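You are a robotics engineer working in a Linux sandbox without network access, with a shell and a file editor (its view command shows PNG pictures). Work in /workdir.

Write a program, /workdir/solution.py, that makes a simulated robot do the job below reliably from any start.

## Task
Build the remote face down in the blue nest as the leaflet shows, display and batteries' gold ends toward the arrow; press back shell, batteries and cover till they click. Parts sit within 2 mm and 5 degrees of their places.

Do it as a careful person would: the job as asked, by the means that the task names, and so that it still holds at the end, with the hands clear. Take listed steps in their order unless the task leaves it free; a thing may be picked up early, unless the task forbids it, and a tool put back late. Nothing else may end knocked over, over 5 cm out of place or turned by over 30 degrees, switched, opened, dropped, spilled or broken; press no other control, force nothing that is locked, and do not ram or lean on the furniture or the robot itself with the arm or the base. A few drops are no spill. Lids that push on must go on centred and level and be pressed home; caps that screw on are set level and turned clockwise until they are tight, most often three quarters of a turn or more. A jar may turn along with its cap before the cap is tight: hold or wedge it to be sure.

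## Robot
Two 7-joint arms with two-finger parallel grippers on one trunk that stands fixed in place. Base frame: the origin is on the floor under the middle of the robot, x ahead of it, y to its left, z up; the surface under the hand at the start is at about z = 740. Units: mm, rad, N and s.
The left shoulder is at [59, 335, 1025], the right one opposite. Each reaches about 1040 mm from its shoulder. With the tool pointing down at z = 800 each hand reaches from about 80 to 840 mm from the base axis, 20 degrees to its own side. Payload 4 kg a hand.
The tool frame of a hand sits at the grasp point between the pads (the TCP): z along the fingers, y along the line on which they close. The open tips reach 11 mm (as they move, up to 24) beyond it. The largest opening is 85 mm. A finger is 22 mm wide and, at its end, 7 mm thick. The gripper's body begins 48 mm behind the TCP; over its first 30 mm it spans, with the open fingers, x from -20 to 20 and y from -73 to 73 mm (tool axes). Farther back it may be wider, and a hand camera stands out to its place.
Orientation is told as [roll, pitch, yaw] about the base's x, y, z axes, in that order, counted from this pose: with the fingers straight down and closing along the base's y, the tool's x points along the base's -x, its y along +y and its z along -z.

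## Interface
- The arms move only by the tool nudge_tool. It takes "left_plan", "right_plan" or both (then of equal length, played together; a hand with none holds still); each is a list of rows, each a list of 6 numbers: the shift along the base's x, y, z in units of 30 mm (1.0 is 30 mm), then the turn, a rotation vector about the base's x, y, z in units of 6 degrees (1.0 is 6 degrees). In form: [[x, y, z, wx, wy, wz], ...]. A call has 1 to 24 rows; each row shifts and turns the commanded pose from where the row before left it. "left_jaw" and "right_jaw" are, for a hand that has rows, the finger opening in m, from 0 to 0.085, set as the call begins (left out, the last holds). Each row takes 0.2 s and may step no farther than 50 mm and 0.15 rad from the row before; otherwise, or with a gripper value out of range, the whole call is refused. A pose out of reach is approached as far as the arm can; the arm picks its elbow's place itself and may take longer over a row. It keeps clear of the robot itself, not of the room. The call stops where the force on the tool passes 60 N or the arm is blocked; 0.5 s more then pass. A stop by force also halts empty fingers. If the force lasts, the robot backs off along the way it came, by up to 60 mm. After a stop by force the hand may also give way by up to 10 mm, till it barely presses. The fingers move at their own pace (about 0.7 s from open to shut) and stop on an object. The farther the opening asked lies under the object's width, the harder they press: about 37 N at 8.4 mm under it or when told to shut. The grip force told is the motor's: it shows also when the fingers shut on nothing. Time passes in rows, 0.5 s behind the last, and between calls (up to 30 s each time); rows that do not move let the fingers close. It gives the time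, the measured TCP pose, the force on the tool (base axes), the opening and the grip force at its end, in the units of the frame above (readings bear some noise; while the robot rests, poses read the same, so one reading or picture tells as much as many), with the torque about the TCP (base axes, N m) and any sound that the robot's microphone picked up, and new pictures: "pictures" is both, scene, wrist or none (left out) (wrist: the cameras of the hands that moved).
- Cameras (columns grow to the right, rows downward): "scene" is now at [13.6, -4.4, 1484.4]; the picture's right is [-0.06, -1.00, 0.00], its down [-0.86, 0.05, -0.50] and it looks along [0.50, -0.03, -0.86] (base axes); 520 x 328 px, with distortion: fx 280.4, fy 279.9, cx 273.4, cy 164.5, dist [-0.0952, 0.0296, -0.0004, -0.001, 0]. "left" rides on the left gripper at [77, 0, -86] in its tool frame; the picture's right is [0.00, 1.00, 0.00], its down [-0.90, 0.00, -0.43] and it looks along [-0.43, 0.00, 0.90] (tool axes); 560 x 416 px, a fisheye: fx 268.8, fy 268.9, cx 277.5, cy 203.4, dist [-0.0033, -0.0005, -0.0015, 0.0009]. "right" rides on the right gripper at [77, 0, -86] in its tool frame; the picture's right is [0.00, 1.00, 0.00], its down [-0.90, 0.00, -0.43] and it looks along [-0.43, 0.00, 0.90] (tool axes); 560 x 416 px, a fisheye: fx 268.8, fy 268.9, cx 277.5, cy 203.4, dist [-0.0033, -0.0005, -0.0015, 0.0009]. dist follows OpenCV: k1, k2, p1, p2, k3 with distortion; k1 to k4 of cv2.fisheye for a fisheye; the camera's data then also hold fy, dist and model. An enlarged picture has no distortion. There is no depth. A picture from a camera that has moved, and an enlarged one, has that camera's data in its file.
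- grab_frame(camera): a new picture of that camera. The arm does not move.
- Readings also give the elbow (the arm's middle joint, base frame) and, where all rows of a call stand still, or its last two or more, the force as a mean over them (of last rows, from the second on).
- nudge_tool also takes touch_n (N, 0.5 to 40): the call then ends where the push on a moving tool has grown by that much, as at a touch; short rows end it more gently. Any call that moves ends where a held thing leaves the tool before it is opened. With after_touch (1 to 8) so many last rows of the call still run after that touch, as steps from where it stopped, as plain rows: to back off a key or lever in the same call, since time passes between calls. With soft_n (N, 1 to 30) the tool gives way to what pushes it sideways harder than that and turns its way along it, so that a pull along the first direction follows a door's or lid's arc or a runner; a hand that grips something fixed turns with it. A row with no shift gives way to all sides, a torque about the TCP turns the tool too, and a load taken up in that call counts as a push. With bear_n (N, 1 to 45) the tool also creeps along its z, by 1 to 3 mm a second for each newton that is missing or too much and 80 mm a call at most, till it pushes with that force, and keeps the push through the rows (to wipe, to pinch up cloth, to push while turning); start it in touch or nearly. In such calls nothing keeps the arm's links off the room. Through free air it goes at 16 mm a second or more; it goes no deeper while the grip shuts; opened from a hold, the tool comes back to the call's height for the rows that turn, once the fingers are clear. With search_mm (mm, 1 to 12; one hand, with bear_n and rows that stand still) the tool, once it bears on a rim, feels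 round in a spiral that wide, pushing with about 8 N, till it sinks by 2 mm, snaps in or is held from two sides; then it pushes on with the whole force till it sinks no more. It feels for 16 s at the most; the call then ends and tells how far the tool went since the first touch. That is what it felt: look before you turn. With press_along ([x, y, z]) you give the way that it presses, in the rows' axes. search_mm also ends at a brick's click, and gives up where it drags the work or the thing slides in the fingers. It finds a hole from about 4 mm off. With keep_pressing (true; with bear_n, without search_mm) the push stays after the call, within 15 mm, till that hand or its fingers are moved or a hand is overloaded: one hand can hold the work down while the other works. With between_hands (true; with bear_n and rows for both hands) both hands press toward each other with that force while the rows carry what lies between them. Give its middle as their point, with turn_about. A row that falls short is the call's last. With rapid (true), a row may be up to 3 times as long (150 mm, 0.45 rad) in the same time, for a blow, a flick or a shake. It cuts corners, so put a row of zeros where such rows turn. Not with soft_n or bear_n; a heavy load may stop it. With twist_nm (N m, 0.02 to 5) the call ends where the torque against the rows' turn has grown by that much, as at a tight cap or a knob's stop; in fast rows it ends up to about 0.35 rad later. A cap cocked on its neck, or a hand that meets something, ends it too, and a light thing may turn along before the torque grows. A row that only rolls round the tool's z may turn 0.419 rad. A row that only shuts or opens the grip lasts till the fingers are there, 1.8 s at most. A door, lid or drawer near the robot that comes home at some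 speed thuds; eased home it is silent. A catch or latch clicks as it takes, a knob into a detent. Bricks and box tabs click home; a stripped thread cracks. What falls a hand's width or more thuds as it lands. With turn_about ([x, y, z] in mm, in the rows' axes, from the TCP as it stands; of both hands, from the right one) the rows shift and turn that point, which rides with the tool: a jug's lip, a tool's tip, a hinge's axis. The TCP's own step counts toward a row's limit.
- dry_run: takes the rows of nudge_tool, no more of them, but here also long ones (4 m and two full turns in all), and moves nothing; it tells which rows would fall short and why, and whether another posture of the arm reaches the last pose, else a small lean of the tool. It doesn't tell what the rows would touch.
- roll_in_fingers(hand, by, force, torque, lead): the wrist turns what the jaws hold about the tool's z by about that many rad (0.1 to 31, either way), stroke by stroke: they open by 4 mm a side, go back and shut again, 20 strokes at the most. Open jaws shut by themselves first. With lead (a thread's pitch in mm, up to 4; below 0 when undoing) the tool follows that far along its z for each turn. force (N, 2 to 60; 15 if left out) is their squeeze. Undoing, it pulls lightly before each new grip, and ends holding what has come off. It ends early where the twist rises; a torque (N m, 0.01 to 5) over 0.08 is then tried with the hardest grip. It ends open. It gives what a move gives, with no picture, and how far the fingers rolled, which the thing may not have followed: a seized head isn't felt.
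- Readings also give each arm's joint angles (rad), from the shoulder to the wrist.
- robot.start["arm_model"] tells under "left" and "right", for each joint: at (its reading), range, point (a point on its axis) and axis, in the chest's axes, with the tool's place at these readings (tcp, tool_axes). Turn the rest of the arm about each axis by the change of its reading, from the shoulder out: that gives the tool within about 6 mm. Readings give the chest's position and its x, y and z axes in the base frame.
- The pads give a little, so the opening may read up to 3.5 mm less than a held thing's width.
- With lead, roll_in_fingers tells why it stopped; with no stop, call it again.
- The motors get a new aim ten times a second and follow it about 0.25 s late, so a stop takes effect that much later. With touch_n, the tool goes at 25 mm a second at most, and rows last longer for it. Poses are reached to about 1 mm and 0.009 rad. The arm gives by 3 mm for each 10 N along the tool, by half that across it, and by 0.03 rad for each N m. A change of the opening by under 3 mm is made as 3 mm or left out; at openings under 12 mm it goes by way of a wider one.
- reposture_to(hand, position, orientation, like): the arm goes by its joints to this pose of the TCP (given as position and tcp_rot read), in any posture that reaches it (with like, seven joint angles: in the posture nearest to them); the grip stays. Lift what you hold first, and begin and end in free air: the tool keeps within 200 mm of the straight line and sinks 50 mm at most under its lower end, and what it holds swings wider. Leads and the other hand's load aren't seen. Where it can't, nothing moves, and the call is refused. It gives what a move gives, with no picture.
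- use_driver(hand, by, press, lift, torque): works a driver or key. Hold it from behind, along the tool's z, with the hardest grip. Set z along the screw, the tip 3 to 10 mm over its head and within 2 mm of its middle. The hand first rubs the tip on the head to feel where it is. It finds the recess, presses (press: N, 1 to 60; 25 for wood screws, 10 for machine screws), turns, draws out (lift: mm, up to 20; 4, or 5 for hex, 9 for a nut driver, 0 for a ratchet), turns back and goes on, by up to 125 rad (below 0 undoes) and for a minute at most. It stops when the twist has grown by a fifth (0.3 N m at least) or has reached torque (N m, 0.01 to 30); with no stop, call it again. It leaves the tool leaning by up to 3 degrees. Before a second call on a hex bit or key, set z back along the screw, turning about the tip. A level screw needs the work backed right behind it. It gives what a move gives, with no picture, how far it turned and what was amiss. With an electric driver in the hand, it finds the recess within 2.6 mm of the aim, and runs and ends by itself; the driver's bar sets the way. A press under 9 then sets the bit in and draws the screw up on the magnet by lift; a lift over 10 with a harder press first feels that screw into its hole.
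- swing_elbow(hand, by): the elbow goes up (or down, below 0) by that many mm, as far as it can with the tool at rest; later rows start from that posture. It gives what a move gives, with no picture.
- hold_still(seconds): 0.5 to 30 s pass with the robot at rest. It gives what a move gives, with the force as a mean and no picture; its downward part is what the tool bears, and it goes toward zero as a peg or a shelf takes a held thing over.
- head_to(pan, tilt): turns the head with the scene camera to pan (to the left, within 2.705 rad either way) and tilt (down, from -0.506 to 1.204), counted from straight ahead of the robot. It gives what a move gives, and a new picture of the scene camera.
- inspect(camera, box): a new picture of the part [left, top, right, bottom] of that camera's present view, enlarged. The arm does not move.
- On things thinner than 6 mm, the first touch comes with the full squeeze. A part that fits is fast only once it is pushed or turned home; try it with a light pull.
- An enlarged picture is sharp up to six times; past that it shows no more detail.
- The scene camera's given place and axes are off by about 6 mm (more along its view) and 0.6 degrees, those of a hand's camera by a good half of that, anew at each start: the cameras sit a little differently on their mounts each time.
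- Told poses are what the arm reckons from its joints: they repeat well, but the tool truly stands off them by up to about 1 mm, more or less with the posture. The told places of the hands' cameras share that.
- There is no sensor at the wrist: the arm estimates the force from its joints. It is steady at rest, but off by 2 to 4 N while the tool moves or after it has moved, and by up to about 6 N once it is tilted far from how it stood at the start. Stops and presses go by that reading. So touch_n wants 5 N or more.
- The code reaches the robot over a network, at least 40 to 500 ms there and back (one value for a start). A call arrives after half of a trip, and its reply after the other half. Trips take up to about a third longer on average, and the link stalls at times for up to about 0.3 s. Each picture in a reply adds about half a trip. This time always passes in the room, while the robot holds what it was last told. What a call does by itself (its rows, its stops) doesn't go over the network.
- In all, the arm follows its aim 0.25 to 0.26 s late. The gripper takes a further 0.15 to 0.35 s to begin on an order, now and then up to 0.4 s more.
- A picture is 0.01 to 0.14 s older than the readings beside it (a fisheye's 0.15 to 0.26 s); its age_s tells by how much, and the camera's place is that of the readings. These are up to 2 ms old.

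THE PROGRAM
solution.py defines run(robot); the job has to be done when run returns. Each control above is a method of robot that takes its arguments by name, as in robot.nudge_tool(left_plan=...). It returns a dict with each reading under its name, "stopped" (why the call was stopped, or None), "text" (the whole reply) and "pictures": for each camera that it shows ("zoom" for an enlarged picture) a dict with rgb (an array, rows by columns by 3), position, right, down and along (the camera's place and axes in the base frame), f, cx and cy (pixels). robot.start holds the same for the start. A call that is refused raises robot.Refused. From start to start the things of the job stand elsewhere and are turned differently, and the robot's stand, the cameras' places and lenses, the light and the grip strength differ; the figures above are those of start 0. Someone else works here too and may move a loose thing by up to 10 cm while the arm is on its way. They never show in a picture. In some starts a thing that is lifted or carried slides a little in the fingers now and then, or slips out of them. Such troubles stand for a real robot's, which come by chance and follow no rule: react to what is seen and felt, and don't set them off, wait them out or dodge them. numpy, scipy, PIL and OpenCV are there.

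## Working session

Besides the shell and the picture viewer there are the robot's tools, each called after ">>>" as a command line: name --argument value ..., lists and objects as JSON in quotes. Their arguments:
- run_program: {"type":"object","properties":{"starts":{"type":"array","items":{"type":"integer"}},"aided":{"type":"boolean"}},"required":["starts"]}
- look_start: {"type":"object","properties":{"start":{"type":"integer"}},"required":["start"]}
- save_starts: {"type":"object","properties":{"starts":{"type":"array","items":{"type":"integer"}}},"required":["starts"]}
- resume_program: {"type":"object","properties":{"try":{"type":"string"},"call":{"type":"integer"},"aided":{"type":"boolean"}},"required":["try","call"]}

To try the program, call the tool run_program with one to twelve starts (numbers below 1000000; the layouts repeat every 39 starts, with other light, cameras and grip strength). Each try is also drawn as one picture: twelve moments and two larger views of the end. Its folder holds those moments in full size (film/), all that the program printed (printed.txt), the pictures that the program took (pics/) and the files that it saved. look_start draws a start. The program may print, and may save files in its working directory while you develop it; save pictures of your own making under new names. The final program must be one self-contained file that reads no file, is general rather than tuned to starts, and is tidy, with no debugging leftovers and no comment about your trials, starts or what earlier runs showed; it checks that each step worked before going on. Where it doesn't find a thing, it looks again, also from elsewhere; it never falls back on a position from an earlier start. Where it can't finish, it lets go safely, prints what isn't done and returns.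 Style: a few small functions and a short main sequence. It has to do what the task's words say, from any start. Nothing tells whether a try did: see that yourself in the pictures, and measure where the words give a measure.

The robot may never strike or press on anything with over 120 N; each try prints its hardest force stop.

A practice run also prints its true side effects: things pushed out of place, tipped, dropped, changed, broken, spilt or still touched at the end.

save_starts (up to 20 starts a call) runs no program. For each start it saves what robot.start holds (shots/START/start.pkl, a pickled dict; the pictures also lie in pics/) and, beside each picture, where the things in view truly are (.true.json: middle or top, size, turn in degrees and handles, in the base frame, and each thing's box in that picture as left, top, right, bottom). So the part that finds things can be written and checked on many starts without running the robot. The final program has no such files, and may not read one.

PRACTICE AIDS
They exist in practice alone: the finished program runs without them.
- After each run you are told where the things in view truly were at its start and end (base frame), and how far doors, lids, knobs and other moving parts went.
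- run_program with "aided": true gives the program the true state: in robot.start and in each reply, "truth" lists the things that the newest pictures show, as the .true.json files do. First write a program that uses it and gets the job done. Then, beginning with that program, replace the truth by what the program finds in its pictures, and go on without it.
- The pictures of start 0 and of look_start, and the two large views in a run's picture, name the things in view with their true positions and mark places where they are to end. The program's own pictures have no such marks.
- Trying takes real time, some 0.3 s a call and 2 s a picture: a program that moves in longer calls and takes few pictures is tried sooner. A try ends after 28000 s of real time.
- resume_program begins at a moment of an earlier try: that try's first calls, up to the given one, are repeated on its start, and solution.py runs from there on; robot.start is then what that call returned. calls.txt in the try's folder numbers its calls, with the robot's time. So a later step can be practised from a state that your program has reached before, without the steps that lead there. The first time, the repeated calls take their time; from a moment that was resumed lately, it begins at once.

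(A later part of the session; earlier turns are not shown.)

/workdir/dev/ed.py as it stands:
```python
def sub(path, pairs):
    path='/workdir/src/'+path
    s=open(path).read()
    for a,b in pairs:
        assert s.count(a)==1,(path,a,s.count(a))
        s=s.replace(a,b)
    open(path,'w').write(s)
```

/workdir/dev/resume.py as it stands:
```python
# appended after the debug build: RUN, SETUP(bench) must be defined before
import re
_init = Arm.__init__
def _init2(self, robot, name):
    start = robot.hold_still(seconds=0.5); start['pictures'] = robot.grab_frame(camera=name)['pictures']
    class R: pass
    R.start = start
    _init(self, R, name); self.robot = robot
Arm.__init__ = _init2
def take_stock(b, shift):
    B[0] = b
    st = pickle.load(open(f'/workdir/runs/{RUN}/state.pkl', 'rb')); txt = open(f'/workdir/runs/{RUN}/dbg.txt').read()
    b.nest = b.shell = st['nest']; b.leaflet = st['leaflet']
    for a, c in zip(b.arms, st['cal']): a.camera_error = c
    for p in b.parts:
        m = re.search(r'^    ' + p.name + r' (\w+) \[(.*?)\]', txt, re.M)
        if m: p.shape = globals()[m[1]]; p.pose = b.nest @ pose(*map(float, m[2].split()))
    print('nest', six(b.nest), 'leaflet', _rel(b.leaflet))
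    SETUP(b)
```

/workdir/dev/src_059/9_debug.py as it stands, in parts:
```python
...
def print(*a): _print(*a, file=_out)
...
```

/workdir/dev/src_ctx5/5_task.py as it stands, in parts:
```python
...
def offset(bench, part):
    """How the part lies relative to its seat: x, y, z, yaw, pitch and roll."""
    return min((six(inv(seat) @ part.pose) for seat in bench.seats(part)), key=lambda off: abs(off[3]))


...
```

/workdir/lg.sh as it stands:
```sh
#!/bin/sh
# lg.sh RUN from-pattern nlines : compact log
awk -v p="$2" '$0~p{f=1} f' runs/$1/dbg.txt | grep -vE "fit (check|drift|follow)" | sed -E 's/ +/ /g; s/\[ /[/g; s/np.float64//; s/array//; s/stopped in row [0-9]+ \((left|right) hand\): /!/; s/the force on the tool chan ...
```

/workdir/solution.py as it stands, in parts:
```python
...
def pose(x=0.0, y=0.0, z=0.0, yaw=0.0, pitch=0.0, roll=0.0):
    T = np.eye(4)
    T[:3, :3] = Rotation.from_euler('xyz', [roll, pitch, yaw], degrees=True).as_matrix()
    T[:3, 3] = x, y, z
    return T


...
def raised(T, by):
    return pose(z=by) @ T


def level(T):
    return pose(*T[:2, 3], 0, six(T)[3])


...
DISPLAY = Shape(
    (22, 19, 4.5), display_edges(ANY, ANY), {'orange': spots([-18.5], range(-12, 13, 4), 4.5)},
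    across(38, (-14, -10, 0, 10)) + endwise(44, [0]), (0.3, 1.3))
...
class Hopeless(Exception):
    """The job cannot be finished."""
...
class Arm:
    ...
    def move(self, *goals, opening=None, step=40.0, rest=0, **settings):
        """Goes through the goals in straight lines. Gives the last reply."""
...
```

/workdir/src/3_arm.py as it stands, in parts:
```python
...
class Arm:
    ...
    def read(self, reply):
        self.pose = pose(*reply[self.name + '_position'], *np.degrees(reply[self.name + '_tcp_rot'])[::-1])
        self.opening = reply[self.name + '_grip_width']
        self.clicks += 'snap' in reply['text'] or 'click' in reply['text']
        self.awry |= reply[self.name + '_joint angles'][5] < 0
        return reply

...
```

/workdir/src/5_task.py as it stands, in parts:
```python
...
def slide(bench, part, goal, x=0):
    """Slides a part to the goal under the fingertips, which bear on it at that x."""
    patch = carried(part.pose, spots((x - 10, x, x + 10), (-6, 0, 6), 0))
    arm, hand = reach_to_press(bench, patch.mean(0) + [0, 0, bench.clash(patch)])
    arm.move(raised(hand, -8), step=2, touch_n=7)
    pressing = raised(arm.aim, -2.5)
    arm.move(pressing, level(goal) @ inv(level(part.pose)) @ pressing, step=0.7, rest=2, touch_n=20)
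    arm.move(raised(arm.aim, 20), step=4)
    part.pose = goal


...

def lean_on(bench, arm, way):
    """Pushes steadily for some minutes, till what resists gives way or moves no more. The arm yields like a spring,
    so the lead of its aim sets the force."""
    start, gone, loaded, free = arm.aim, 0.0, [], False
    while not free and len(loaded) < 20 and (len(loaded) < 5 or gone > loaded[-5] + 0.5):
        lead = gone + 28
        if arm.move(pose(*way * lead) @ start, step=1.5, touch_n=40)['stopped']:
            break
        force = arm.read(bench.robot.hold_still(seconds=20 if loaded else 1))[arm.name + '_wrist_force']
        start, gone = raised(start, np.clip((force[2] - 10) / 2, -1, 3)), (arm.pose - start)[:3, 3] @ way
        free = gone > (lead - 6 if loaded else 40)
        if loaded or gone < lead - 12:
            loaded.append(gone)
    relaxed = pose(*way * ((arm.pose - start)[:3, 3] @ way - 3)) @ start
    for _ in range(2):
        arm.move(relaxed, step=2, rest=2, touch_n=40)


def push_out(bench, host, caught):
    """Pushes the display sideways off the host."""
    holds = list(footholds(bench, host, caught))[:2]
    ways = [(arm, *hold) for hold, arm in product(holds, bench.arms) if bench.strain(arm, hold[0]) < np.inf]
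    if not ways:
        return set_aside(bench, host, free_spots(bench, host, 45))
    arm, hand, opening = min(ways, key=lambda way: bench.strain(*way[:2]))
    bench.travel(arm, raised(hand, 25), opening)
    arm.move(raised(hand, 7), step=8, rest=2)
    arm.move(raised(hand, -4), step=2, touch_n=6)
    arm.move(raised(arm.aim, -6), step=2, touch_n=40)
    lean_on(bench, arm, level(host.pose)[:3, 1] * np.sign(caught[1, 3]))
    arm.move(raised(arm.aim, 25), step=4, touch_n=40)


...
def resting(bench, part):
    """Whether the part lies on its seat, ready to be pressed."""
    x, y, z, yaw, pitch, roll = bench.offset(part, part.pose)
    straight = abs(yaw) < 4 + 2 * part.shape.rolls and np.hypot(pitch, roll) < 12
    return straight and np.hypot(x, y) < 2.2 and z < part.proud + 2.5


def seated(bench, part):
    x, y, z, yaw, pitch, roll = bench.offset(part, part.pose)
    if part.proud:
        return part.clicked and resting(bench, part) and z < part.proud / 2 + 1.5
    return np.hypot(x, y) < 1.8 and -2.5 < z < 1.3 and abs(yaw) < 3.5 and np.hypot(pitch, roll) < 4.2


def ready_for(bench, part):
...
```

```bash
cd /workdir && ./lg.sh 059_start56 "pick display" 40 170 | tail -28;  ./lg.sh 057_start92 "pick display" 16 170; ./lg.sh 059_start54 "pick display" 24 170; ./lg.sh 059_start57 "pick display" 14 170
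```

```text
insert 
 fit measure_grip DISPLAY [39] q0.98 [44.6 -0.2 26.3 0.1 -0.2 0.1] d [-0.8 -0.5 0.1 0. -0.3 -0.2]
 fit measure_grip DISPLAY [39] q0.97 [44.2 -0.2 26.8 0. 0.1 -0.2] d [-1.2 -0.6 0.6 -0.1 -0. -0.4]
 fit measure_grip DISPLAY [40] q0.93 [44.9 -0.2 11.7 0. -0.4 -0.1] d [0.1 0.2 0.2 0. -0.2 -0.1]
 fit measure_grip DISPLAY [40] q0.91 [44.5 -0.2 12.1 -0. -0.1 -0.3] d [-0.3 0.2 0.6 -0. 0.1 -0.4]
 mv l t284 [32.6 -0.1 26.1 -0.3 0.4 0.3] miss [0. -0.6 6.3] F [-1.2, 0.8, -1.9] w 38.1 17.6 !touch
 mv l t286 [32.5 0.9 27. -0.3 0.5 0.3] miss F [-1.9, 0.3, -2.8] w 43.1 0.0 
locate display 
 => display DISPLAY [45.6 1.3 0.7 -0.2 -1.2 2.7] off [-0.2 1.2 -0. -0.3 -1.2 2.7]
locate keypad 
 => keypad KEYPAD [-167.2 41.2 -11.9 -0.2 0.5 1.1] 
pick keypad ('right', ([0. , -10. , 17.9, 90. , 0. , 0. ]), 67, (0.2))
 fit pick KEYPAD [45] q0.98 [-166.6 40.5 -12. 0.3 0.4 1.1] d [0.6 -0.8 -0. 0.5 -0. -0. ]
 mv r t317 [-165.9 30.6 4.6 90.4 -1.1 0.5] miss [0.5 0.5 -0.5] F [1.6, -1.0, 1.9] w 73.1 0.1 
 mv r t320 [-165.4 31.1 6.4 90.4 -1.1 0.2] miss F [2.0, -0.6, 2.3] w 66.1 8.2 
insert 
 fit measure_grip KEYPAD [46] q0.98 [-13.9 2.4 25.2 1.7 -1.3 1.3] d [-0.8 2.2 0.7 1.6 -1.4 1.1]
 fit measure_grip KEYPAD [46] q0.98 [-13.8 2. 25.7 1.5 -1.7 1.4] d [-0.8 1.8 1.2 1.4 -1.7 1.1]
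 fit measure_grip KEYPAD [47] q0.99 [-12.2 -0.5 10.7 0.3 -0.3 0.4] d [0.3 -0. 0.1 -0.1 -0.3 0.3]
 fit measure_grip KEYPAD [47] q0.99 [-12.2 -0.7 10.9 0.2 -0.4 0.3] d [0.3 -0.2 0.4 -0.1 -0.3 0.2]
 mv r t328 [-11. -10.6 24.2 88.3 1.4 1. ] miss [0.5 0.2 10.3] F [-1.3, 0.7, 2.1] w 66.1 7.4 !touch
 mv r t330 [-12.4 -11. 24.9 89.1 1.4 1.8] miss F [-0.5, 1.4, 0.4] w 72.0 0.0 
locate keypad 
 => keypad KEYPAD [-13.5 -0. -0.8 -0. -0.5 0.5] off [-0.2 -0.1 0.1 -0.2 -0.5 0.5]
locate infrared window 
 => infrared window WINDOW [26.3 -280.2 -8. -18.4 0.3 0.1] 
pick infrared window ('right', ([-0. , -0. , 29.9, 0. , 0. , 0. ]), 18, (-0.3))
 fit pick WINDOW [52] q0.97 [26.8 -279.6 -8. -18.4 0.3 0.1] d [0.2 0.7 0. -0. 0. -0. ]
pick display ('left', ([-12.3, 0. , 24.4, -0. , -12. , 0. ]), 38, (0.7))
 fit pick DISPLAY [93] q0.95 [-131.6 8.4 -11.3 123.3 -0.4 0.6] d [-0.3 -0.3 -0. 0. 0. -0. ]
 mv l t756 [-124.8 -1.5 14.9 123.5 -12.4 0.5] miss [-0.3 0.4 2.6] F [-2.9, -1.2, 1.7] w 44.4 0.1 !touch
 mv l t758 [-124.2 -2.3 15.2 122.9 -12.4 0.5] miss F [-2.4, -0.8, 0.2] w 38.1 18.1 
insert 
 fit measure_grip DISPLAY [94] q0.51 [45.5 0.2 26.5 1.6 -1.6 0.2] d [-0.5 0.3 -0. 1.7 -1.7 0.1]
 fit measure_grip DISPLAY [94] q0.54 [46.6 0.3 26.8 2.9 -5.4 1. ] d [0.6 0.5 0.3 2.9 -5.5 1. ]
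 fit measure_grip DISPLAY [95] q0.56 [46.7 0.1 10.7 0.3 -1.5 0.2] d [0.5 0.1 0.1 0.5 -1.4 -0. ]
 fit measure_grip DISPLAY [95] q0.57 [45.6 0.3 11.7 0.6 -1.2 0.5] d [-0.5 0.3 1. 0.8 -1.1 0.2]
 mv l t771 [34.4 0.7 29. -2.5 -9.1 -0.3] miss [-0.3 0.8 4.4] F [-1.1, -3.0, 2.2] w 38.1 17.7 !touch
 mv l t773 [34.6 -0. 29.1 -2.6 -9.1 -0.4] miss F [-0.4, -2.3, 1.9] w 42.9 0.0 
locate display 
 => display DISPLAY [46.1 0.7 0.4 -2.2 -0.8 2.7] off [0.3 0.8 -0.3 -2.2 -0.8 2.7]
locate keypad 
 => keypad KEYPAD [-270.6 29.1 -12.4 0.4 0.5 0.5] 
pick keypad ('left', ([-0., 0., 23., 0., 0., -0.]), 42.5, (-0.1))
pick display ('left', ([-14. , 0. , 24.5, -0. , -22. , -0. ]), 38, (1.8))
 fit pick DISPLAY [38] q0.93 [56.5 219.2 0.3 6.4 -0.4 0.6] d [-0.2 -0.2 0. 0.1 0. -0. ]
 mv l t248 [42.5 217.7 24. 6.2 -22.4 0.7] miss [0.1 0.3 -0.1] F [1.0, 0.7, -0.4] w 44.5 0.0 
 mv l t250 [42.6 217.7 23.9 6.2 -22.4 0.7] miss F [1.2, 0.7, -0.5] w 38.0 16.1 
insert 
 fit measure_grip DISPLAY [39] q0.87 [44.8 -0.3 26.9 0.8 0.2 -0.7] d [-0.5 -0.7 0.2 0.4 0.5 -0.8]
 fit measure_grip DISPLAY [39] q0.86 [44.1 -0.4 27.2 0.5 0.5 -1.6] d [-1.2 -0.7 0.5 0.1 0.8 -1.7]
 fit measure_grip DISPLAY [40] q0.81 [45.7 0.4 12.1 -0.3 -0.2 -0.3] d [-0.4 0.1 0.2 -0.1 0.1 -0.3]
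 fit measure_grip DISPLAY [40] q0.71 [47. 0.4 12.2 -0.2 -3.1 -0.7] d [0.9 0.1 0.3 0.1 -2.8 -0.7]
 mv l t258 [33.1 1. 28.5 -1.1 -22.5 1.8] miss [0.1 0.9 7.7] F [1.4, 0.6, -0.5] w 38.0 20.8 !touch
 mv l t261 [33.6 2.1 28.7 -0.5 -22.4 1.1] miss F [1.0, 2.9, -1.0] w 43.1 0.1 
 mv l t262 [33.2 -1.1 44.2 -0.5 -22.5 0.7] miss [-0.2 -2.5 0.2] F [1.6, 1.3, -3.8] w 43.1 0.0 
locate display 
 => display DISPLAY [44.8 1.7 1.1 -0.9 -1.1 2.1] off [-0.3 1.8 0.4 -0.9 -1.1 2.1]
slide display 
 mv l t280 [46.6 1.2 31.1 -0.1 -12. 0.1] miss [0.3 -0.5 8.2] F [1.9, 1.0, 0.8] w 0.0 34.6 !touch
 mv l t283 [47. 1.5 30.9 1. -12.2 0.2] miss [0.1 2.1 2.3] F [0.7, 2.9, 3.8] w 0.0 33.0 
locate display 
 => display DISPLAY [45.2 0.3 0.7 0.6 -0.6 -0.3] off [-0.5 0.1 -0. 0.5 -0.6 -0.3]
locate keypad 
 => keypad KEYPAD [-40.6 114.9 -0.6 -174.4 -0.5 -0.2] 
pick keypad ('left', ([0. , -10. , 18.2, 90. , 0. , 0. ]), 67, (0.4))
 fit pick KEYPAD [47] q0.94 [-41.3 114. -0.5 -174.6 -0.5 -0.2] d [0.8 0.8 0.1 -0.2 0. 0. ]
 mv l t306 [-42. 123.3 17. -84.5 0.2 -0.3] miss [0.1 -0.6 -0. ] F [2.0, 0.6, 1.4] w 73.2 0.1 
pick display ('left', ([-14. , 0. , 23.2, 180. , 0. , 0. ]), 38, (0.0))
 fit pick DISPLAY [27] q0.89 [41.7 212.8 0.4 -0.9 -0.7 0.4] d [-0.5 -0.1 0. -0. 0. -0. ]
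 mv l t199 [27.5 213.4 23. 179.3 0.8 -0.3] miss [0.1 0.5 0.3] F [-0.4, 0.1, 1.0] w 44.3 0.1 
 mv l t201 [27.3 213.3 22.7 179.3 0.8 -0.3] miss F [-0.6, 0.0, 1.2] w 38.0 17.3 
insert 
 fit measure_grip DISPLAY [28] q0.93 [45.6 -1. 26.9 -1. 0.8 0.1] d [-0. -0.3 0. -0.7 0.6 0.1]
 fit measure_grip DISPLAY [28] q0.93 [45.6 -0.9 26.8 -1. 0.9 0.3] d [-0.1 -0.3 -0.1 -0.8 0.7 0.3]
 fit measure_grip DISPLAY [29] q0.92 [45. -0.2 11.4 -0.4 -0.3 0.3] d [0.4 0.6 -0.1 0. -0.1 0.1]
 fit measure_grip DISPLAY [29] q0.93 [44.9 -0.2 11.2 -0.5 -0.1 0.5] d [0.3 0.6 -0.2 -0. 0. 0.2]
 mv l t212 [30.9 -0.9 26.9 -179.1 0.3 0. ] miss [0.6 -0.8 7. ] F [-0.3, 1.2, 2.7] w 38.0 17.7 !touch
 mv l t215 [29.8 0.9 27.4 -179.2 0.9 0.5] miss F [0.0, 1.1, 1.6] w 43.3 0.0 
locate display 
 => display DISPLAY [44.8 0.4 0.6 -0.6 -0.6 -0.1] off [-0.1 0.1 -0.1 -0.7 -0.6 -0.1]
locate keypad 
```

```bash
cd /workdir && cat > /tmp/acc.py <<'E'
import re,glob,numpy as np
np.set_printoptions(suppress=True,precision=1,linewidth=200)
res={}
for d in sorted(glob.glob('runs/05[7-9]_start*')+glob.glob('runs/060_start*')+glob.glob('runs/03[89]_start*')+glob.glob('runs/04[01]_start*')):
    t=open(d+'/dbg.txt').read()
    if 'The remote is built' not in t: continue
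    for n in ['front shell','display','keypad','infrared window','circuit board','back shell','first battery','second battery','battery cover']:
        m=re.findall(r'=> '+n+r' \w+ \[.*?\] off \[(.*?)\]',t)
        if m: res.setdefault(n,[]).append((d[5:],np.array(m[-1].split(),float)))
for n,l in res.items():
    a=np.array([v for _,v in l]); print(n,len(a),'mean',a.mean(0),'sd',a.std(0))
    for d,v in sorted(l,key=lambda e:-np.linalg.norm(e[1][:3]))[:5]: print('    ',d,v)
E
python /tmp/acc.py
```

```text
front shell 47 mean [ 0.  -0.  -0.2 -0.  -0.1  0.1] sd [0.3 0.2 0.2 0.1 0.1 0.4]
     057_start92 [ 0.2  0.4 -0.7 -0.2  0.1  0.3]
     059_start58 [-0.5  0.2 -0.6  0.1 -0.6  0.2]
     040_start34 [-0.6  0.2  0.4 -0.1 -0.1  0.3]
     060_start133 [-0.4  0.  -0.6 -0.2 -0.3  0.5]
     057_start101 [-0.5 -0.2 -0.4  0.2 -0.2 -0.7]
display 47 mean [-0.2  0.  -0.1 -0.  -0.6  0.1] sd [0.4 0.4 0.5 0.5 0.6 1. ]
     058_start89 [ 1.1 -1.3  0.8  0.2 -0.4  0.2]
     060_start140 [-1.4 -0.1  1.  -0.5  1.7 -1.2]
     040_start33 [-0.2 -1.2  0.9 -0.9 -0.7 -2.4]
     060_start133 [-0.3  1.3  0.5  1.1 -0.9  2.2]
     059_start58 [-1.3  0.4  0.2 -0.6  0.6  0.2]
keypad 47 mean [-0.2 -0.1  0.2 -0.  -0.2 -0.3] sd [0.2 0.2 0.3 0.2 0.4 0.8]
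     040_start34 [ 0.1 -0.7  0.8 -0.3 -1.1 -1.4]
     060_start149 [-0.6 -0.2  0.5  0.1  0.3  0.1]
     059_start58 [-0.2  0.1 -0.7 -0.2 -0.3 -0.7]
     059_start108 [-0.5 -0.1  0.5  0.1  0.4 -0.4]
     057_start94 [-0.3 -0.1  0.6  0.1  0.5 -0. ]
infrared window 47 mean [-0.2  0.  -0.1 -0.3 -0.2 -0. ] sd [0.4 0.4 0.4 0.8 0.7 0.4]
     040_start28 [-1.2  0.7 -0.7  0.5 -1.1  0.4]
     060_start133 [-0.4 -1.3 -0.1 -2.1  0.4 -0.5]
     040_start34 [-0.8 -0.9  0.1  0.9 -0.  -0. ]
     041_start37 [-0.8  0.2 -0.8 -1.2 -0.1 -0.3]
     059_start56 [-0.9  0.   0.5 -1.3 -0.2  0. ]
circuit board 47 mean [ 0.3 -0.  -0.2 -0.   0.1  0.3] sd [0.3 0.3 0.4 0.2 0.3 0.8]
     041_start27 [0.8 0.5 0.9 0.8 0.  3.5]
     039_start20 [ 1.1  0.3  0.2  0.2  0.1 -0.2]
     038_start5 [ 0.9 -0.5 -0.4 -0.  -0.   0. ]
     058_start124 [ 1.   0.3 -0.2  0.1  0.2  0.3]
     058_start74 [ 0.8 -0.1 -0.5 -0.2 -0.1  0.6]
back shell 47 mean [ 0.3  0.  -0.2  0.   0.2 -0. ] sd [0.3 0.3 0.2 0.2 0.2 0.3]
     059_start108 [ 0.9  0.2 -0.2 -0.1  0.2 -0.1]
     039_start15 [ 0.6 -0.7 -0.1  0.1  0.3  0.4]
     040_start28 [ 0.7 -0.1 -0.2 -0.1  0.3 -0.5]
     041_start37 [ 0.7 -0.1 -0.2 -0.3  0.4  0. ]
     057_start94 [ 0.6 -0.4 -0.  -0.3  0.3 -0.3]
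first battery 47 mean [-0.   0.2  0.3 -0.3  0.6  0. ] sd [0.2 0.3 0.6 1.2 0.7 0.4]
     058_start77 [ 0.9  0.7  2.2 -1.8  0.1 -0.2]
     058_start117 [ 0.6  0.7  1.8 -2.3 -0.3 -0.3]
     038_start25 [ 0.   1.   1.  -2.5  0.5  0.8]
     039_start15 [-0.3  0.5 -1.  -0.2  2.2 -0.2]
     059_start58 [ 0.1  0.7  0.9 -3.3  0.7 -0.3]
second battery 47 mean [-0.1 -0.1  0.1 -0.5  0.7  0.4] sd [0.3 0.4 0.7 1.3 0.7 0.4]
     059_start54 [ 0.9  0.3  2.1  0.1 -0.4  0.1]
     059_start108 [ 0.8  0.5  1.9 -0.  -0.1 -0.2]
     058_start77 [ 0.6  0.4  1.9  0.1 -0.1  0. ]
     038_start5 [ 0.  -0.4 -1.7  0.1  1.9 -0. ]
     058_start124 [-0.7  0.  -1.1 -2.2  0.4  0.7]
battery cover 47 mean [-0.1 -0.   0.1 -0.2  0.  -0. ] sd [0.4 0.4 0.3 0.3 0.5 0.3]
     058_start77 [-0.6 -0.8  0.3 -0.1  0.5  0. ]
     059_start52 [ 0.   1.   0.2 -0.3 -0.1 -0.4]
     040_start29 [ 0.1  0.   1.  -0.3 -1.4  0. ]
     057_start101 [ 0.4  0.2 -0.9  0.   0.1  0. ]
     038_start10 [-0.8  0.5  0.2 -0.6 -0.5  0.1]
```

```bash
cd /workdir && for f in runs/05[3-9]_start*/dbg.txt runs/060_start*/dbg.txt runs/04[01]_start*/dbg.txt; do grep -E -B1 -A12 "^ *slide (display|keypad)" $f | grep -E "=>|slide|mv " | sed -E 's/ +/ /g; s/\[ /[/g; s/=> ([a-z]+) [A-Z]+ \[[^]]*\]/\1/; s/ w [0-9].*//' | tr '\n' '|' | sed "s#^#${f:5:12} #; s/$/\n/" | cut -c1-900; done | grep -v '^$' | head -40
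```

```text
058_start89/  display |slide display | mv l t537 [-22.5 74.8 19.1 -179.7 0.3 0. ] miss [0.9 -0.4 8.6] F [0.7, -0.6, 2.3]| mv l t553 [-68. 75. 17.2 -179.7 0.1 0.1] miss [-0.5 0.2 0.6] F [2.7, -0.7, 2.6]| display | mv l t571 [-56.4 66.6 15.8 130.1 -22.8 -4.1] miss [0.6 1.4 2.4] F [-0.6, 1.1, 1.8]| mv l t573 [-56.6 65. 16.3 130.5 -22.9 -4.2] miss F [1.1, -1.8, 0.7]|
059_start108  display off [-1.6 1.1 1. -0.4 -0.3 0. ]|slide display | mv l t206 [44.2 1.4 30. 0.1 0. 0.1] miss [0.6 -0.1 7.6] F [-1.1, -0.8, 1.3]| mv l t209 [45.4 0.6 28.5 0.1 -0.1 0.1] miss [-0.4 0.3 1. ] F [-1.5, -0.7, 3.8]| display off [-0.4 0.2 -0.5 -0.1 -0.6 -0.1]| keypad |
059_start54/  display off [-0.3 1.8 0.4 -0.9 -1.1 2.1]|slide display | mv l t280 [46.6 1.2 31.1 -0.1 -12. 0.1] miss [0.3 -0.5 8.2] F [1.9, 1.0, 0.8]| mv l t283 [47. 1.5 30.9 1. -12.2 0.2] miss [0.1 2.1 2.3] F [0.7, 2.9, 3.8]| display off [-0.5 0.1 -0. 0.5 -0.6 -0.3]| keypad |
059_start58/  keypad off [-1.8 -0. 2.2 -0.1 -0.6 -0.5]|slide keypad | mv l t230 [-14.9 -0.3 33. 0.1 -0.2 -0.2] miss [0.4 -0.1 9.5] F [0.5, 0.3, 1.0]| mv l t232 [-14.5 -1. 32.9 -0.2 -0.1 0.1] miss [-1.4 -0.7 2.4] F [-1.8, 1.0, 5.6]| keypad off [-1.5 -0.2 2.7 -0.1 -0.3 -2. ]|slide keypad | mv l t244 [-13.6 -0.5 33.1 0. 0.1 -0. ] miss [0.4 -0.1 9.1] F [-1.4, 0.1, 1.3]| mv l t247 [-13.1 -0.6 32.9 0. 0.1 -0.1] miss [-1. -0.3 2.3] F [-3.6, 0.2, 5.4]| keypad off [-1.8 -0.1 1.9 -0.1 -0.7 -1.4]|slide keypad | mv l t264 [-14.2 -0.2 33. 0. 0. 0. ] miss [0.3 -0.2 9.8] F [-1.3, -0.2, 0.7]| mv l t266 [-13.3 -0.4 32.9 0. 0. 0. ] miss [-0.9 -0.3 2.4] F [-3.4, 0.3, 4.9]| keypad off [-1.2 -0. 2. -0. -0.7 -0.2]| mv l t278 [-3. -0.4 26.7 0. -0.4 -0.2] miss [0.5 -0.5 0.9] F [0.8, -0.9, 2.1]| mv l t280 [-2.3 0.4 28.2 0.1 -0.6 -0.1] miss F [2.3, -1.3, 3.9]|
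059_start59/  keypad off [-0.6 0.9 2.1 1.9 -1.1 -0.1]|slide keypad | mv l t280 [-11.5 1. 33. 0.2 -11.9 -0.2] miss [0.5 0.2 8.4] F [-0.3, 0.1, 1.5]| mv l t282 [-11.3 -0.8 30.2 -2. -12. 0.2] miss [-0.4 -0.8 -0.3] F [0.0, 0.1, 1.0]| keypad off [0. -0.3 0.3 -0.1 -0.2 1.4]| => infrared window WINDOW [-41.8 -160.4 -8.7 19.6 -2.8 -0.2] |
060_start133  display off [-1.9 1.4 1.5 2.4 -0.1 0.3]|slide display | mv l t1524 [43.6 1.3 30.6 -179.7 0.2 0. ] miss [0.4 -0.3 7.6] F [-1.0, -3.7, 1.0]| mv l t1527 [45.5 0.6 30.7 177.9 0.1 -0.1] miss [0. 0.7 2.6] F [-3.2, -0.4, 5.8]| display off [-1.8 0.9 1.7 0.5 -0.4 0.1]|slide display | mv l t1546 [44.6 0.5 30. 0.3 0.2 0. ] miss [0.5 -0.4 6.9] F [-2.2, -1.7, 1.7]| mv l t1549 [45.9 0.5 29.7 -0.7 0.1 0.1] miss [-0.5 0.8 2.2] F [-5.9, -2.3, 6.1]| display off [-0.3 1.3 0.5 1.1 -0.9 2.2]|
```

```bash
cd /workdir && ./lg.sh 052_start7 "push_out" 60 130 | grep -v "fit\|pick" | head -50; ./lg.sh 060_start163 "push_out" 44 130 | grep -v "fit\|pick"
```

```text
 push_out front shell 
 mv r t225 [-144.3 -74.4 15.6 0.3 21.5 -0.5] miss [0.7 -0.1 4.4] F [0.4, 2.5, 2.4] w 0.0 15.9 !touch
 mv r t226 [-144.4 -74.2 15.1 0.4 21.5 -0.5] miss [-0.1 0.2 5.5] F [-2.0, 0.5, 11.9] w 0.0 16.3 
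 mv r t231 [-129. -72.2 15. 1.2 23. -0.4] miss [-12.7 1.8 5.4] F [-19.1, -0.2, 13.8] w 0.0 15.8 
 mv r t235 [-128. -71.6 15.2 1.8 25.3 -0.8] miss [-27.1 2.3 5.6] F [-36.6, -1.6, 17.9] w 0.0 15.6 
 mv r t257 [-127.2 -71.2 15.1 1.8 25.5 -0.9] miss [-27.9 2.7 5.5] F [-37.1, -1.0, 17.0] w 0.0 16.2 
 mv r t279 [-126.6 -71. 15. 1.7 25.5 -0.9] miss [-28. 2.8 5.4] F [-37.6, -0.2, 17.4] w 0.0 16.3 
 mv r t300 [-126.5 -70.8 15. 1.7 25.6 -0.9] miss [-28. 3. 5.4] F [-37.3, 0.1, 17.6] w 0.0 16.0 
 mv r t322 [-126.4 -70.5 15.2 1.7 25.6 -0.9] miss [-28.1 3.3 5.6] F [-37.4, 0.3, 17.7] w 0.0 15.2 
 mv r t344 [-126.4 -70.5 15.3 1.7 25.6 -0.9] miss [-28.1 3.3 5.7] F [-37.4, 0.2, 17.7] w 0.0 15.9 
 mv r t376 [-188.7 -73.9 15.1 0.6 20.9 -0.2] miss [2.7 1. 5.5] F [5.2, 3.0, 9.0] w 0.0 16.2 
 mv r t378 [-192.2 -75.2 35. 0.6 21.3 -0.4] miss [-0.8 -0.3 0.4] F [0.3, 2.2, -1.7] w 0.0 21.1 
locate front shell 
 => front shell FRONT [-177.3 -103.3 -11.9 -88.5 -0.1 0.4] 
 mv r t394 [-176.8 -103.2 8.6 -88.5 0. 0.4] miss [0.2 0.2 -0.1] F [1.1, 0.6, 0.4] w 56.8 0.0 
 mv r t396 [-176.9 -103.1 9.6 -88.3 -0.2 0.5] miss F [-1.8, 1.0, 2.8] w 50.4 17.3 
insert 
 mv r t408 [-0.1 0.6 23.8 0.1 -0.1 -0. ] miss [-0.2 0.6 5.5] F [-0.2, 0.5, 0.6] w 50.4 17.1 !touch
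 mv r t410 [0.1 -0.2 24.7 0. -0.5 -0.3] miss F [0.6, 2.0, -1.9] w 55.7 0.1 
locate front shell 
 => front shell FRONT [-0. 0. 0.9 0.2 -0.1 3. ] off [-0. 0. 0.9 0.2 -0.1 3. ]
locate display 
 => display DISPLAY [-31.4 16.9 2. 93.5 -1.7 -0.4] 
set_aside display 
 mv l t453 [-31.4 17.6 24.2 3.3 -0.4 1.9] miss [0.2 -0.3 -0.5] F [-1.0, -0.5, 0.7] w 50.4 0.0 
 mv l t456 [-31.5 17.5 25.5 3.3 -0.4 1.3] miss F [-0.5, -1.4, 1.8] w 44.5 17.7 
 mv l t470 [-164.8 -95.3 17.3 -90.4 -0.2 -0.5] miss [0.4 -0.6 8.8] F [-1.2, -0.7, 0.2] w 44.5 17.9 !touch
 mv l t472 [-165.3 -94.4 18.6 -89.8 0.4 -0.5] miss F [-1.0, -1.0, 0.4] w 48.7 0.1 
locate display 
 => display DISPLAY [-166.2 -94.4 -8.1 0.2 -0.3 -5.4] 
set_aside display 
 mv r t503 [-165.9 -92.8 14.8 89.5 5.3 -0.4] miss [0.2 0.2 1.2] F [-0.5, 0.1, 4.2] w 50.4 0.2 
 mv r t505 [-165.5 -92.2 17.2 89.7 5.3 -0.2] miss F [0.0, 1.9, 0.9] w 40.9 0.0 !the held thing left the tool; the commanded pose i
Setback: the right arm did not get through: !the held thing left the tool; the commanded pose is now the measured one
locate display 
 => display DISPLAY [-162.6 -95.5 -7.7 -0.6 1.2 -6.2] 
set_aside display 
 mv r t524 [-161.3 -92.6 14.5 -90.6 -6.4 -1. ] miss [0.5 0.1 1.4] F [0.6, 1.8, 1.3] w 50.1 0.1 
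 mv r t526 [-161.5 -92.2 15.6 -90.6 -6.4 -1.4] miss F [-1.9, 2.7, 3.6] w 44.5 17.2 
 mv r t533 [-165. -94.1 17.1 -90.1 -0.3 -0.1] miss [0.3 0.2 8.6] F [0.3, 0.5, 1.8] w 44.5 17.6 !touch
 mv r t536 [-165.3 -94.4 17.8 -90.1 0.2 -0.1] miss F [-0.8, 3.1, 0.1] w 48.7 0.2 
locate display 
 => display DISPLAY [-165.3 -94.8 -8.1 0.1 0.6 -6.1] 
set_aside display 
 mv r t550 [-164.4 -92.4 14.3 -89.6 -6.2 -0.8] miss [0.7 0. 1.5] F [1.1, 2.7, 3.2] w 50.4 1.0 
 mv r t552 [-165.4 -91.7 17.3 -89.8 -5.8 -0.6] miss F [0.3, 0.8, -1.8] w 40.3 0.1 !the held thing left the tool; the commanded pos
 push_out front shell 
 mv l t291 [-144.2 73.3 15.5 -0.4 21.6 -0.2] miss [0.8 -0.2 3.9] F [1.1, -0.4, 0.5] w 0.0 19.2 !touch
 mv l t292 [-144.4 72.7 14.8 -0.6 21.6 -0.2] miss [-0.2 -0.6 5.3] F [-1.0, 0.5, 10.6] w 0.0 18.8 
 mv l t297 [-129.4 71.8 14.8 -0.8 23.6 0. ] miss [-13.2 -1.3 5.3] F [-20.7, 2.8, 16.8] w 0.0 19.0 
 mv l t302 [-128.4 71.6 14.9 -1.2 25.9 0.3] miss [-27.1 -1.4 2.4] F [-34.9, 1.1, 12.8] w 0.0 19.0 
 mv l t323 [-127.3 71.6 14.9 -1.2 26.1 0.3] miss [-27.8 -1.4 0.9] F [-36.0, 1.1, 9.8] w 0.0 19.5 
 mv l t345 [-126.9 71.6 15.3 -1.3 26.1 0.4] miss [-28. -1.4 1.2] F [-35.9, 0.6, 10.7] w 0.0 19.1 
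 mv l t366 [-126.7 71.5 15.3 -1.3 26.2 0.4] miss [-28. -1.5 0.9] F [-36.1, 0.8, 9.4] w 0.0 18.8 
 mv l t388 [-126.6 71.4 15.4 -1.3 26.2 0.4] miss [-28. -1.6 1.2] F [-36.2, 0.7, 9.4] w 0.0 19.0 
 mv l t409 [-126.6 71.3 15.4 -1.2 26.2 0.3] miss [-28. -1.7 1.4] F [-36.0, 0.6, 9.5] w 0.0 18.9 
 mv l t431 [-125.1 71.4 16. -1.2 26.1 0.3] miss [-27.9 -1.6 1.5] F [-36.2, 0.8, 10.1] w 0.0 19.2 
 mv l t452 [-124.2 71.2 15.8 -1.2 26.1 0.3] miss [-27.9 -1.8 1. ] F [-37.0, 0.1, 9.1] w 0.0 18.9 
 mv l t474 [-123.3 71.3 16.1 -1.2 26.1 0.3] miss [-28. -1.6 1.7] F [-36.6, 0.1, 10.2] w 0.0 19.0 
 mv l t496 [-122.6 71.3 15.9 -1.2 26.1 0.3] miss [-27.9 -1.6 1.2] F [-36.1, 1.0, 10.2] w 0.0 18.9 
 mv l t517 [-121.8 71. 15.9 -1.2 26.1 0.3] miss [-28. -1.9 0.9] F [-37.0, 0.2, 9.2] w 0.0 19.1 
 mv l t538 [-120.9 71.2 16. -1.3 26.1 0.2] miss [-27.9 -1.7 1.3] F [-36.4, 0.0, 10.4] w 0.0 18.9 
 mv l t560 [-120.2 71.1 15.9 -1.3 26.1 0.3] miss [-27.9 -1.8 0.8] F [-36.9, 0.2, 9.2] w 0.0 18.6 
 mv l t581 [-119. 71.4 16. -1.2 26.1 0.2] miss [-27.9 -1.5 1.2] F [-36.6, 0.0, 10.2] w 0.0 19.4 
 mv l t603 [-118.4 71.5 16.2 -1.2 26.2 0.3] miss [-27.9 -1.4 1.1] F [-36.8, 0.9, 8.7] w 0.0 18.6 
 mv l t624 [-117.2 71.3 17.2 -1.2 26.1 0.3] miss [-27.9 -1.6 1.9] F [-36.5, -0.3, 10.0] w 0.0 19.3 
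 mv l t646 [-116.9 71.3 17.2 -1.2 26.1 0.3] miss [-28. -1.6 1.8] F [-36.3, -0.3, 10.2] w 0.0 19.2 
 mv l t667 [-116.8 71.4 17.3 -1.2 26.1 0.3] miss [-28. -1.5 1.8] F [-36.2, -0.1, 10.2] w 0.0 19.3 
 mv l t689 [-116.7 71.3 17.6 -1.2 26.1 0.3] miss [-28. -1.6 1.9] F [-35.8, 0.6, 10.3] w 0.0 19.5 
 mv l t714 [-119.8 73.5 16.4 -0.5 21.6 -0.3] miss [-0.2 0.3 0.5] F [0.1, -0.9, 0.5] w 0.0 23.5 
 mv l t715 [-119.8 73.5 16.4 -0.5 21.6 -0.3] miss [-0.2 0.3 0.5] F [0.2, -1.0, 0.6] w 0.0 23.5 
 mv l t717 [-120.5 73. 40.9 -0.5 21.6 -0.3] miss [-0.9 -0.2 0. ] F [0.2, 0.2, -2.0] w 0.0 23.4 
work_loose front shell 
 locate front shell 
 => front shell FRONT [-120.2 41.7 -12. -90.1 0.1 0.7] 
 caught [-30.7 25.3 0. 90.3 0.2 -0.1] host [-120.2 41.7 -12. -90.1 0.1 0.7]
 push_out front shell 
 mv l t741 [-120.2 72.3 15.9 -0. 21.6 0.1] miss [0.8 -0.1 4.1] F [0.7, 0.3, 0.3] w 0.0 18.5 !touch
 mv l t742 [-120.2 71.5 15.4 -0.2 21.5 0. ] miss [0. -0.8 5.5] F [1.5, 1.2, 20.6] w 0.0 19.1 
 mv l t746 [-117.4 70.5 15.2 -0.5 25.6 0.7] miss [-25.3 -1.7 5.3] F [-35.0, 1.9, 14.9] w 0.0 18.9 
 mv l t749 [-117.2 70.5 15.3 -0.6 25.9 0.8] miss [-27.9 -1.7 3. ] F [-37.2, 1.6, 10.1] w 0.0 19.0 
 mv l t771 [-116. 70.5 15.6 -0.6 25.9 0.8] miss [-27.9 -1.7 3. ] F [-37.0, 1.6, 10.2] w 0.0 19.1 
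 mv l t792 [-115.2 70.5 15.6 -0.7 25.9 0.7] miss [-28. -1.7 2.7] F [-37.5, 0.7, 10.6] w 0.0 19.0 
 mv l t814 [-114.3 70.4 15.6 -0.7 25.9 0.7] miss [-27.9 -1.8 2.4] F [-37.3, 0.7, 10.5] w 0.0 19.1 
 mv l t835 [-112.7 70.5 15.9 -0.6 26. 0.7] miss [-27.9 -1.7 2.3] F [-37.1, 1.7, 10.2] w 0.0 19.2 
 mv l t857 [-111.6 70.3 16. -0.7 25.9 0.7] miss [-27.9 -1.9 2.7] F [-37.5, 0.7, 10.2] w 0.0 19.2 
 mv l t878 [-110.4 70.7 15.8 -0.6 26. 0.7] miss [-27.8 -1.5 2.2] F [-36.9, 1.8, 10.1] w 0.0 19.9 
 mv l t900 [-109.3 70.5 16.1 -0.6 25.9 0.7] miss [-27.9 -1.7 2.2] F [-37.7, 1.2, 9.1] w 0.0 19.0 
 mv l t921 [-108.1 70.3 16.1 -0.6 26. 0.7] miss [-27.9 -1.8 2.4] F [-36.7, 2.1, 10.2] w 0.0 19.7 
 mv l t943 [-107.3 70.5 16.4 -0.7 26. 0.7] miss [-27.9 -1.6 2.3] F [-37.4, 2.3, 8.8] w 0.0 19.2 
```

```bash
cd /workdir && sed -n '105,175p' runs/060_start156/calls.txt | cut -c1-150
```

```text
105 271.8 s nudge_tool
106 292.4 s hold_still
107 293.1 s nudge_tool
108 313.7 s hold_still
109 314.5 s nudge_tool
110 335.1 s hold_still
111 335.9 s nudge_tool
112 356.5 s hold_still
113 357.2 s nudge_tool
114 377.8 s hold_still
115 378.6 s nudge_tool
116 399.2 s hold_still
117 400.0 s nudge_tool
118 420.6 s hold_still
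119 421.4 s nudge_tool
120 441.9 s hold_still
121 442.7 s nudge_tool
122 463.3 s hold_still
123 464.1 s nudge_tool
124 484.7 s hold_still
125 485.8 s nudge_tool
126 487.8 s nudge_tool
127 489.7 s nudge_tool
128 494.2 s nudge_tool
129 494.3 s inspect
130 496.3 s nudge_tool
131 496.4 s inspect
132 501.2 s nudge_tool
133 501.3 s inspect
134 503.4 s nudge_tool
135 503.4 s inspect
136 511.3 s nudge_tool
137 512.9 s nudge_tool
138 513.0 s inspect
139 514.5 s nudge_tool
140 516.7 s nudge_tool
141 518.6 s nudge_tool
142 519.8 s nudge_tool
143 521.6 s nudge_tool
144 524.7 s nudge_tool
145 525.5 s nudge_tool
146 527.0 s nudge_tool
147 528.2 s nudge_tool
148 530.4 s nudge_tool
149 530.5 s inspect
150 532.5 s nudge_tool
151 532.6 s inspect
152 535.4 s nudge_tool
153 535.4 s inspect
154 537.5 s nudge_tool
155 537.6 s inspect
156 543.4 s nudge_tool
157 545.0 s nudge_tool
158 547.1 s nudge_tool
159 548.3 s nudge_tool
160 552.7 s nudge_tool
161 554.3 s hold_still
162 556.1 s nudge_tool
163 576.6 s hold_still
164 578.7 s nudge_tool
165 599.2 s hold_still
166 602.3 s nudge_tool
167 622.9 s hold_still
168 624.5 s nudge_tool
169 625.7 s nudge_tool
170 627.7 s nudge_tool
171 630.5 s nudge_tool
172 630.6 s inspect
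173 632.6 s nudge_tool
174 632.7 s inspect
175 635.6 s nudge_tool
```

```bash
cd /workdir && cp -r src dev/src_060b && cat > /tmp/e1.py <<'E'
exec(open('dev/ed.py').read())
sub('5_task.py',[
('''    """Slides a part to the goal under the fingertips, which bear on it at that x."""
''','''    """Slides a part to the goal under the fingertips, which bear on it at that x. As the arm gives, it aims beyond."""
'''),
('''    pressing = raised(arm.aim, -2.5)
    arm.move(pressing, level(goal) @ inv(level(part.pose)) @ pressing, step=0.7, rest=2, touch_n=20)
''','''    pressing, way = raised(arm.aim, -2.5), (goal - part.pose)[:2, 3]
    beyond = pose(*way / (norm(way) + 0.3)) @ level(goal)
    arm.move(pressing, beyond @ inv(level(part.pose)) @ pressing, step=0.7, rest=2, touch_n=20)
'''),
('''def seated(bench, part):
    x, y, z, yaw, pitch, roll = bench.offset(part, part.pose)
    if part.proud:
        return part.clicked and resting(bench, part) and z < part.proud / 2 + 1.5
    return np.hypot(x, y) < 1.8 and''','''def seated(bench, part):
    """Whether the part is home. The display's glass rides on the edge of its opening when it is only a little off."""
    x, y, z, yaw, pitch, roll = bench.offset(part, part.pose)
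    if part.proud:
        return part.clicked and resting(bench, part) and z < part.proud / 2 + 1.5
    play = 0.8 if part.shape is DISPLAY and part.settled < 4 else 1.8
    return np.hypot(x, y) < play and'''),
('''def lean_on(bench, arm, way):
    """Pushes steadily for some minutes, till what resists gives way or moves no more. The arm yields like a spring,
    so the lead of its aim sets the force."""''','''def lean_on(bench, arm, way, weight):
    """Pushes steadily for some minutes, bearing down with that weight, till what resists gives way or moves no more.
    The arm yields like a spring, so the lead of its aim sets the force."""'''),
('''np.clip((force[2] - 10) / 2, -1, 3))''','''np.clip((force[2] - weight) / 2, -2, 3))'''),
('''    arm.move(raised(arm.aim, -6), step=2, touch_n=40)
    lean_on(bench, arm, level(host.pose)[:3, 1] * np.sign(caught[1, 3]))
''','''    weight = 24 if opening else 10
    arm.move(raised(arm.aim, -0.6 * weight), step=2, touch_n=40)
    lean_on(bench, arm, level(host.pose)[:3, 1] * np.sign(caught[1, 3]), weight)
'''),
])
E
python /tmp/e1.py && cat > dev/e_156.py <<'E'
RUN='060_start156'
def SETUP(b):
    f, d = b.parts[0], b.parts[1]
    f.pose = b.nest @ pose(-108.9, -73.2, -11.5, 0.3)
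    c = pose(-36.7, -25.8, -0.2, 148.6, 1.9, -2.1)
    d.pose = f.pose @ c
    b.wedge = f, d, c
_advance = advance
def advance(bench, part):
    if part is bench.parts[2] or bench.parts[1].done: raise Hopeless('enough')
    _advance(bench, part)
_work = work_loose
COUNT = [0]
def work_loose(bench, *a):
    COUNT[0] += 1
    if COUNT[0] > 8: raise Hopeless('enough')
    _work(bench, *a)
E
./build.sh debug; cat dev/resume.py dev/e_156.py >> solution.py
```

```text
1639 solution.py
```

>>> resume_program --try "060_start156" --call 147

```text
start 156: the program ran to its end; ended at 1904 s after 677 calls; force stops 0; side effects: none; picture: runs/061_start156/film.png
truly, at the start (base frame, mm): front shell middle [703.0, 242.0, 757.0], turned 122.0 degrees; rubber keypad middle [466.0, 88.0, 743.0], turned 180.0 degrees; display middle [725.0, 275.0, 754.0], turned -90.0 degrees; circuit board middle [653.0, 429.0, 750.0], turned -125.0 degrees; infrared window middle [676.0, -205.0, 749.0], turned -86.0 degrees; back shell middle [674.0, -80.0, 753.0], turned -85.0 degrees; small battery middle [627.0, -156.0, 757.0], turned -90.0 degrees; small battery middle [627.0, -231.0, 757.0], turned -90.0 degrees; battery cover middle [702.0, -355.0, 743.0], turned 117.0 degrees
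truly, at the end (base frame, mm): front shell middle [675.0, 60.0, 756.0], turned -90.0 degrees; rubber keypad middle [466.0, 88.0, 743.0], turned 180.0 degrees; display middle [399.0, -268.0, 742.0], turned -24.0 degrees; circuit board middle [653.0, 429.0, 750.0], turned -125.0 degrees; infrared window middle [676.0, -205.0, 749.0], turned -86.0 degrees; back shell middle [674.0, -80.0, 753.0], turned -85.0 degrees; small battery middle [627.0, -156.0, 757.0], turned -90.0 degrees; small battery middle [627.0, -231.0, 757.0], turned -90.0 degrees; battery cover middle [702.0, -355.0, 743.0], turned 117.0 degrees
Not in place: display, keypad, infrared window, circuit boar
```

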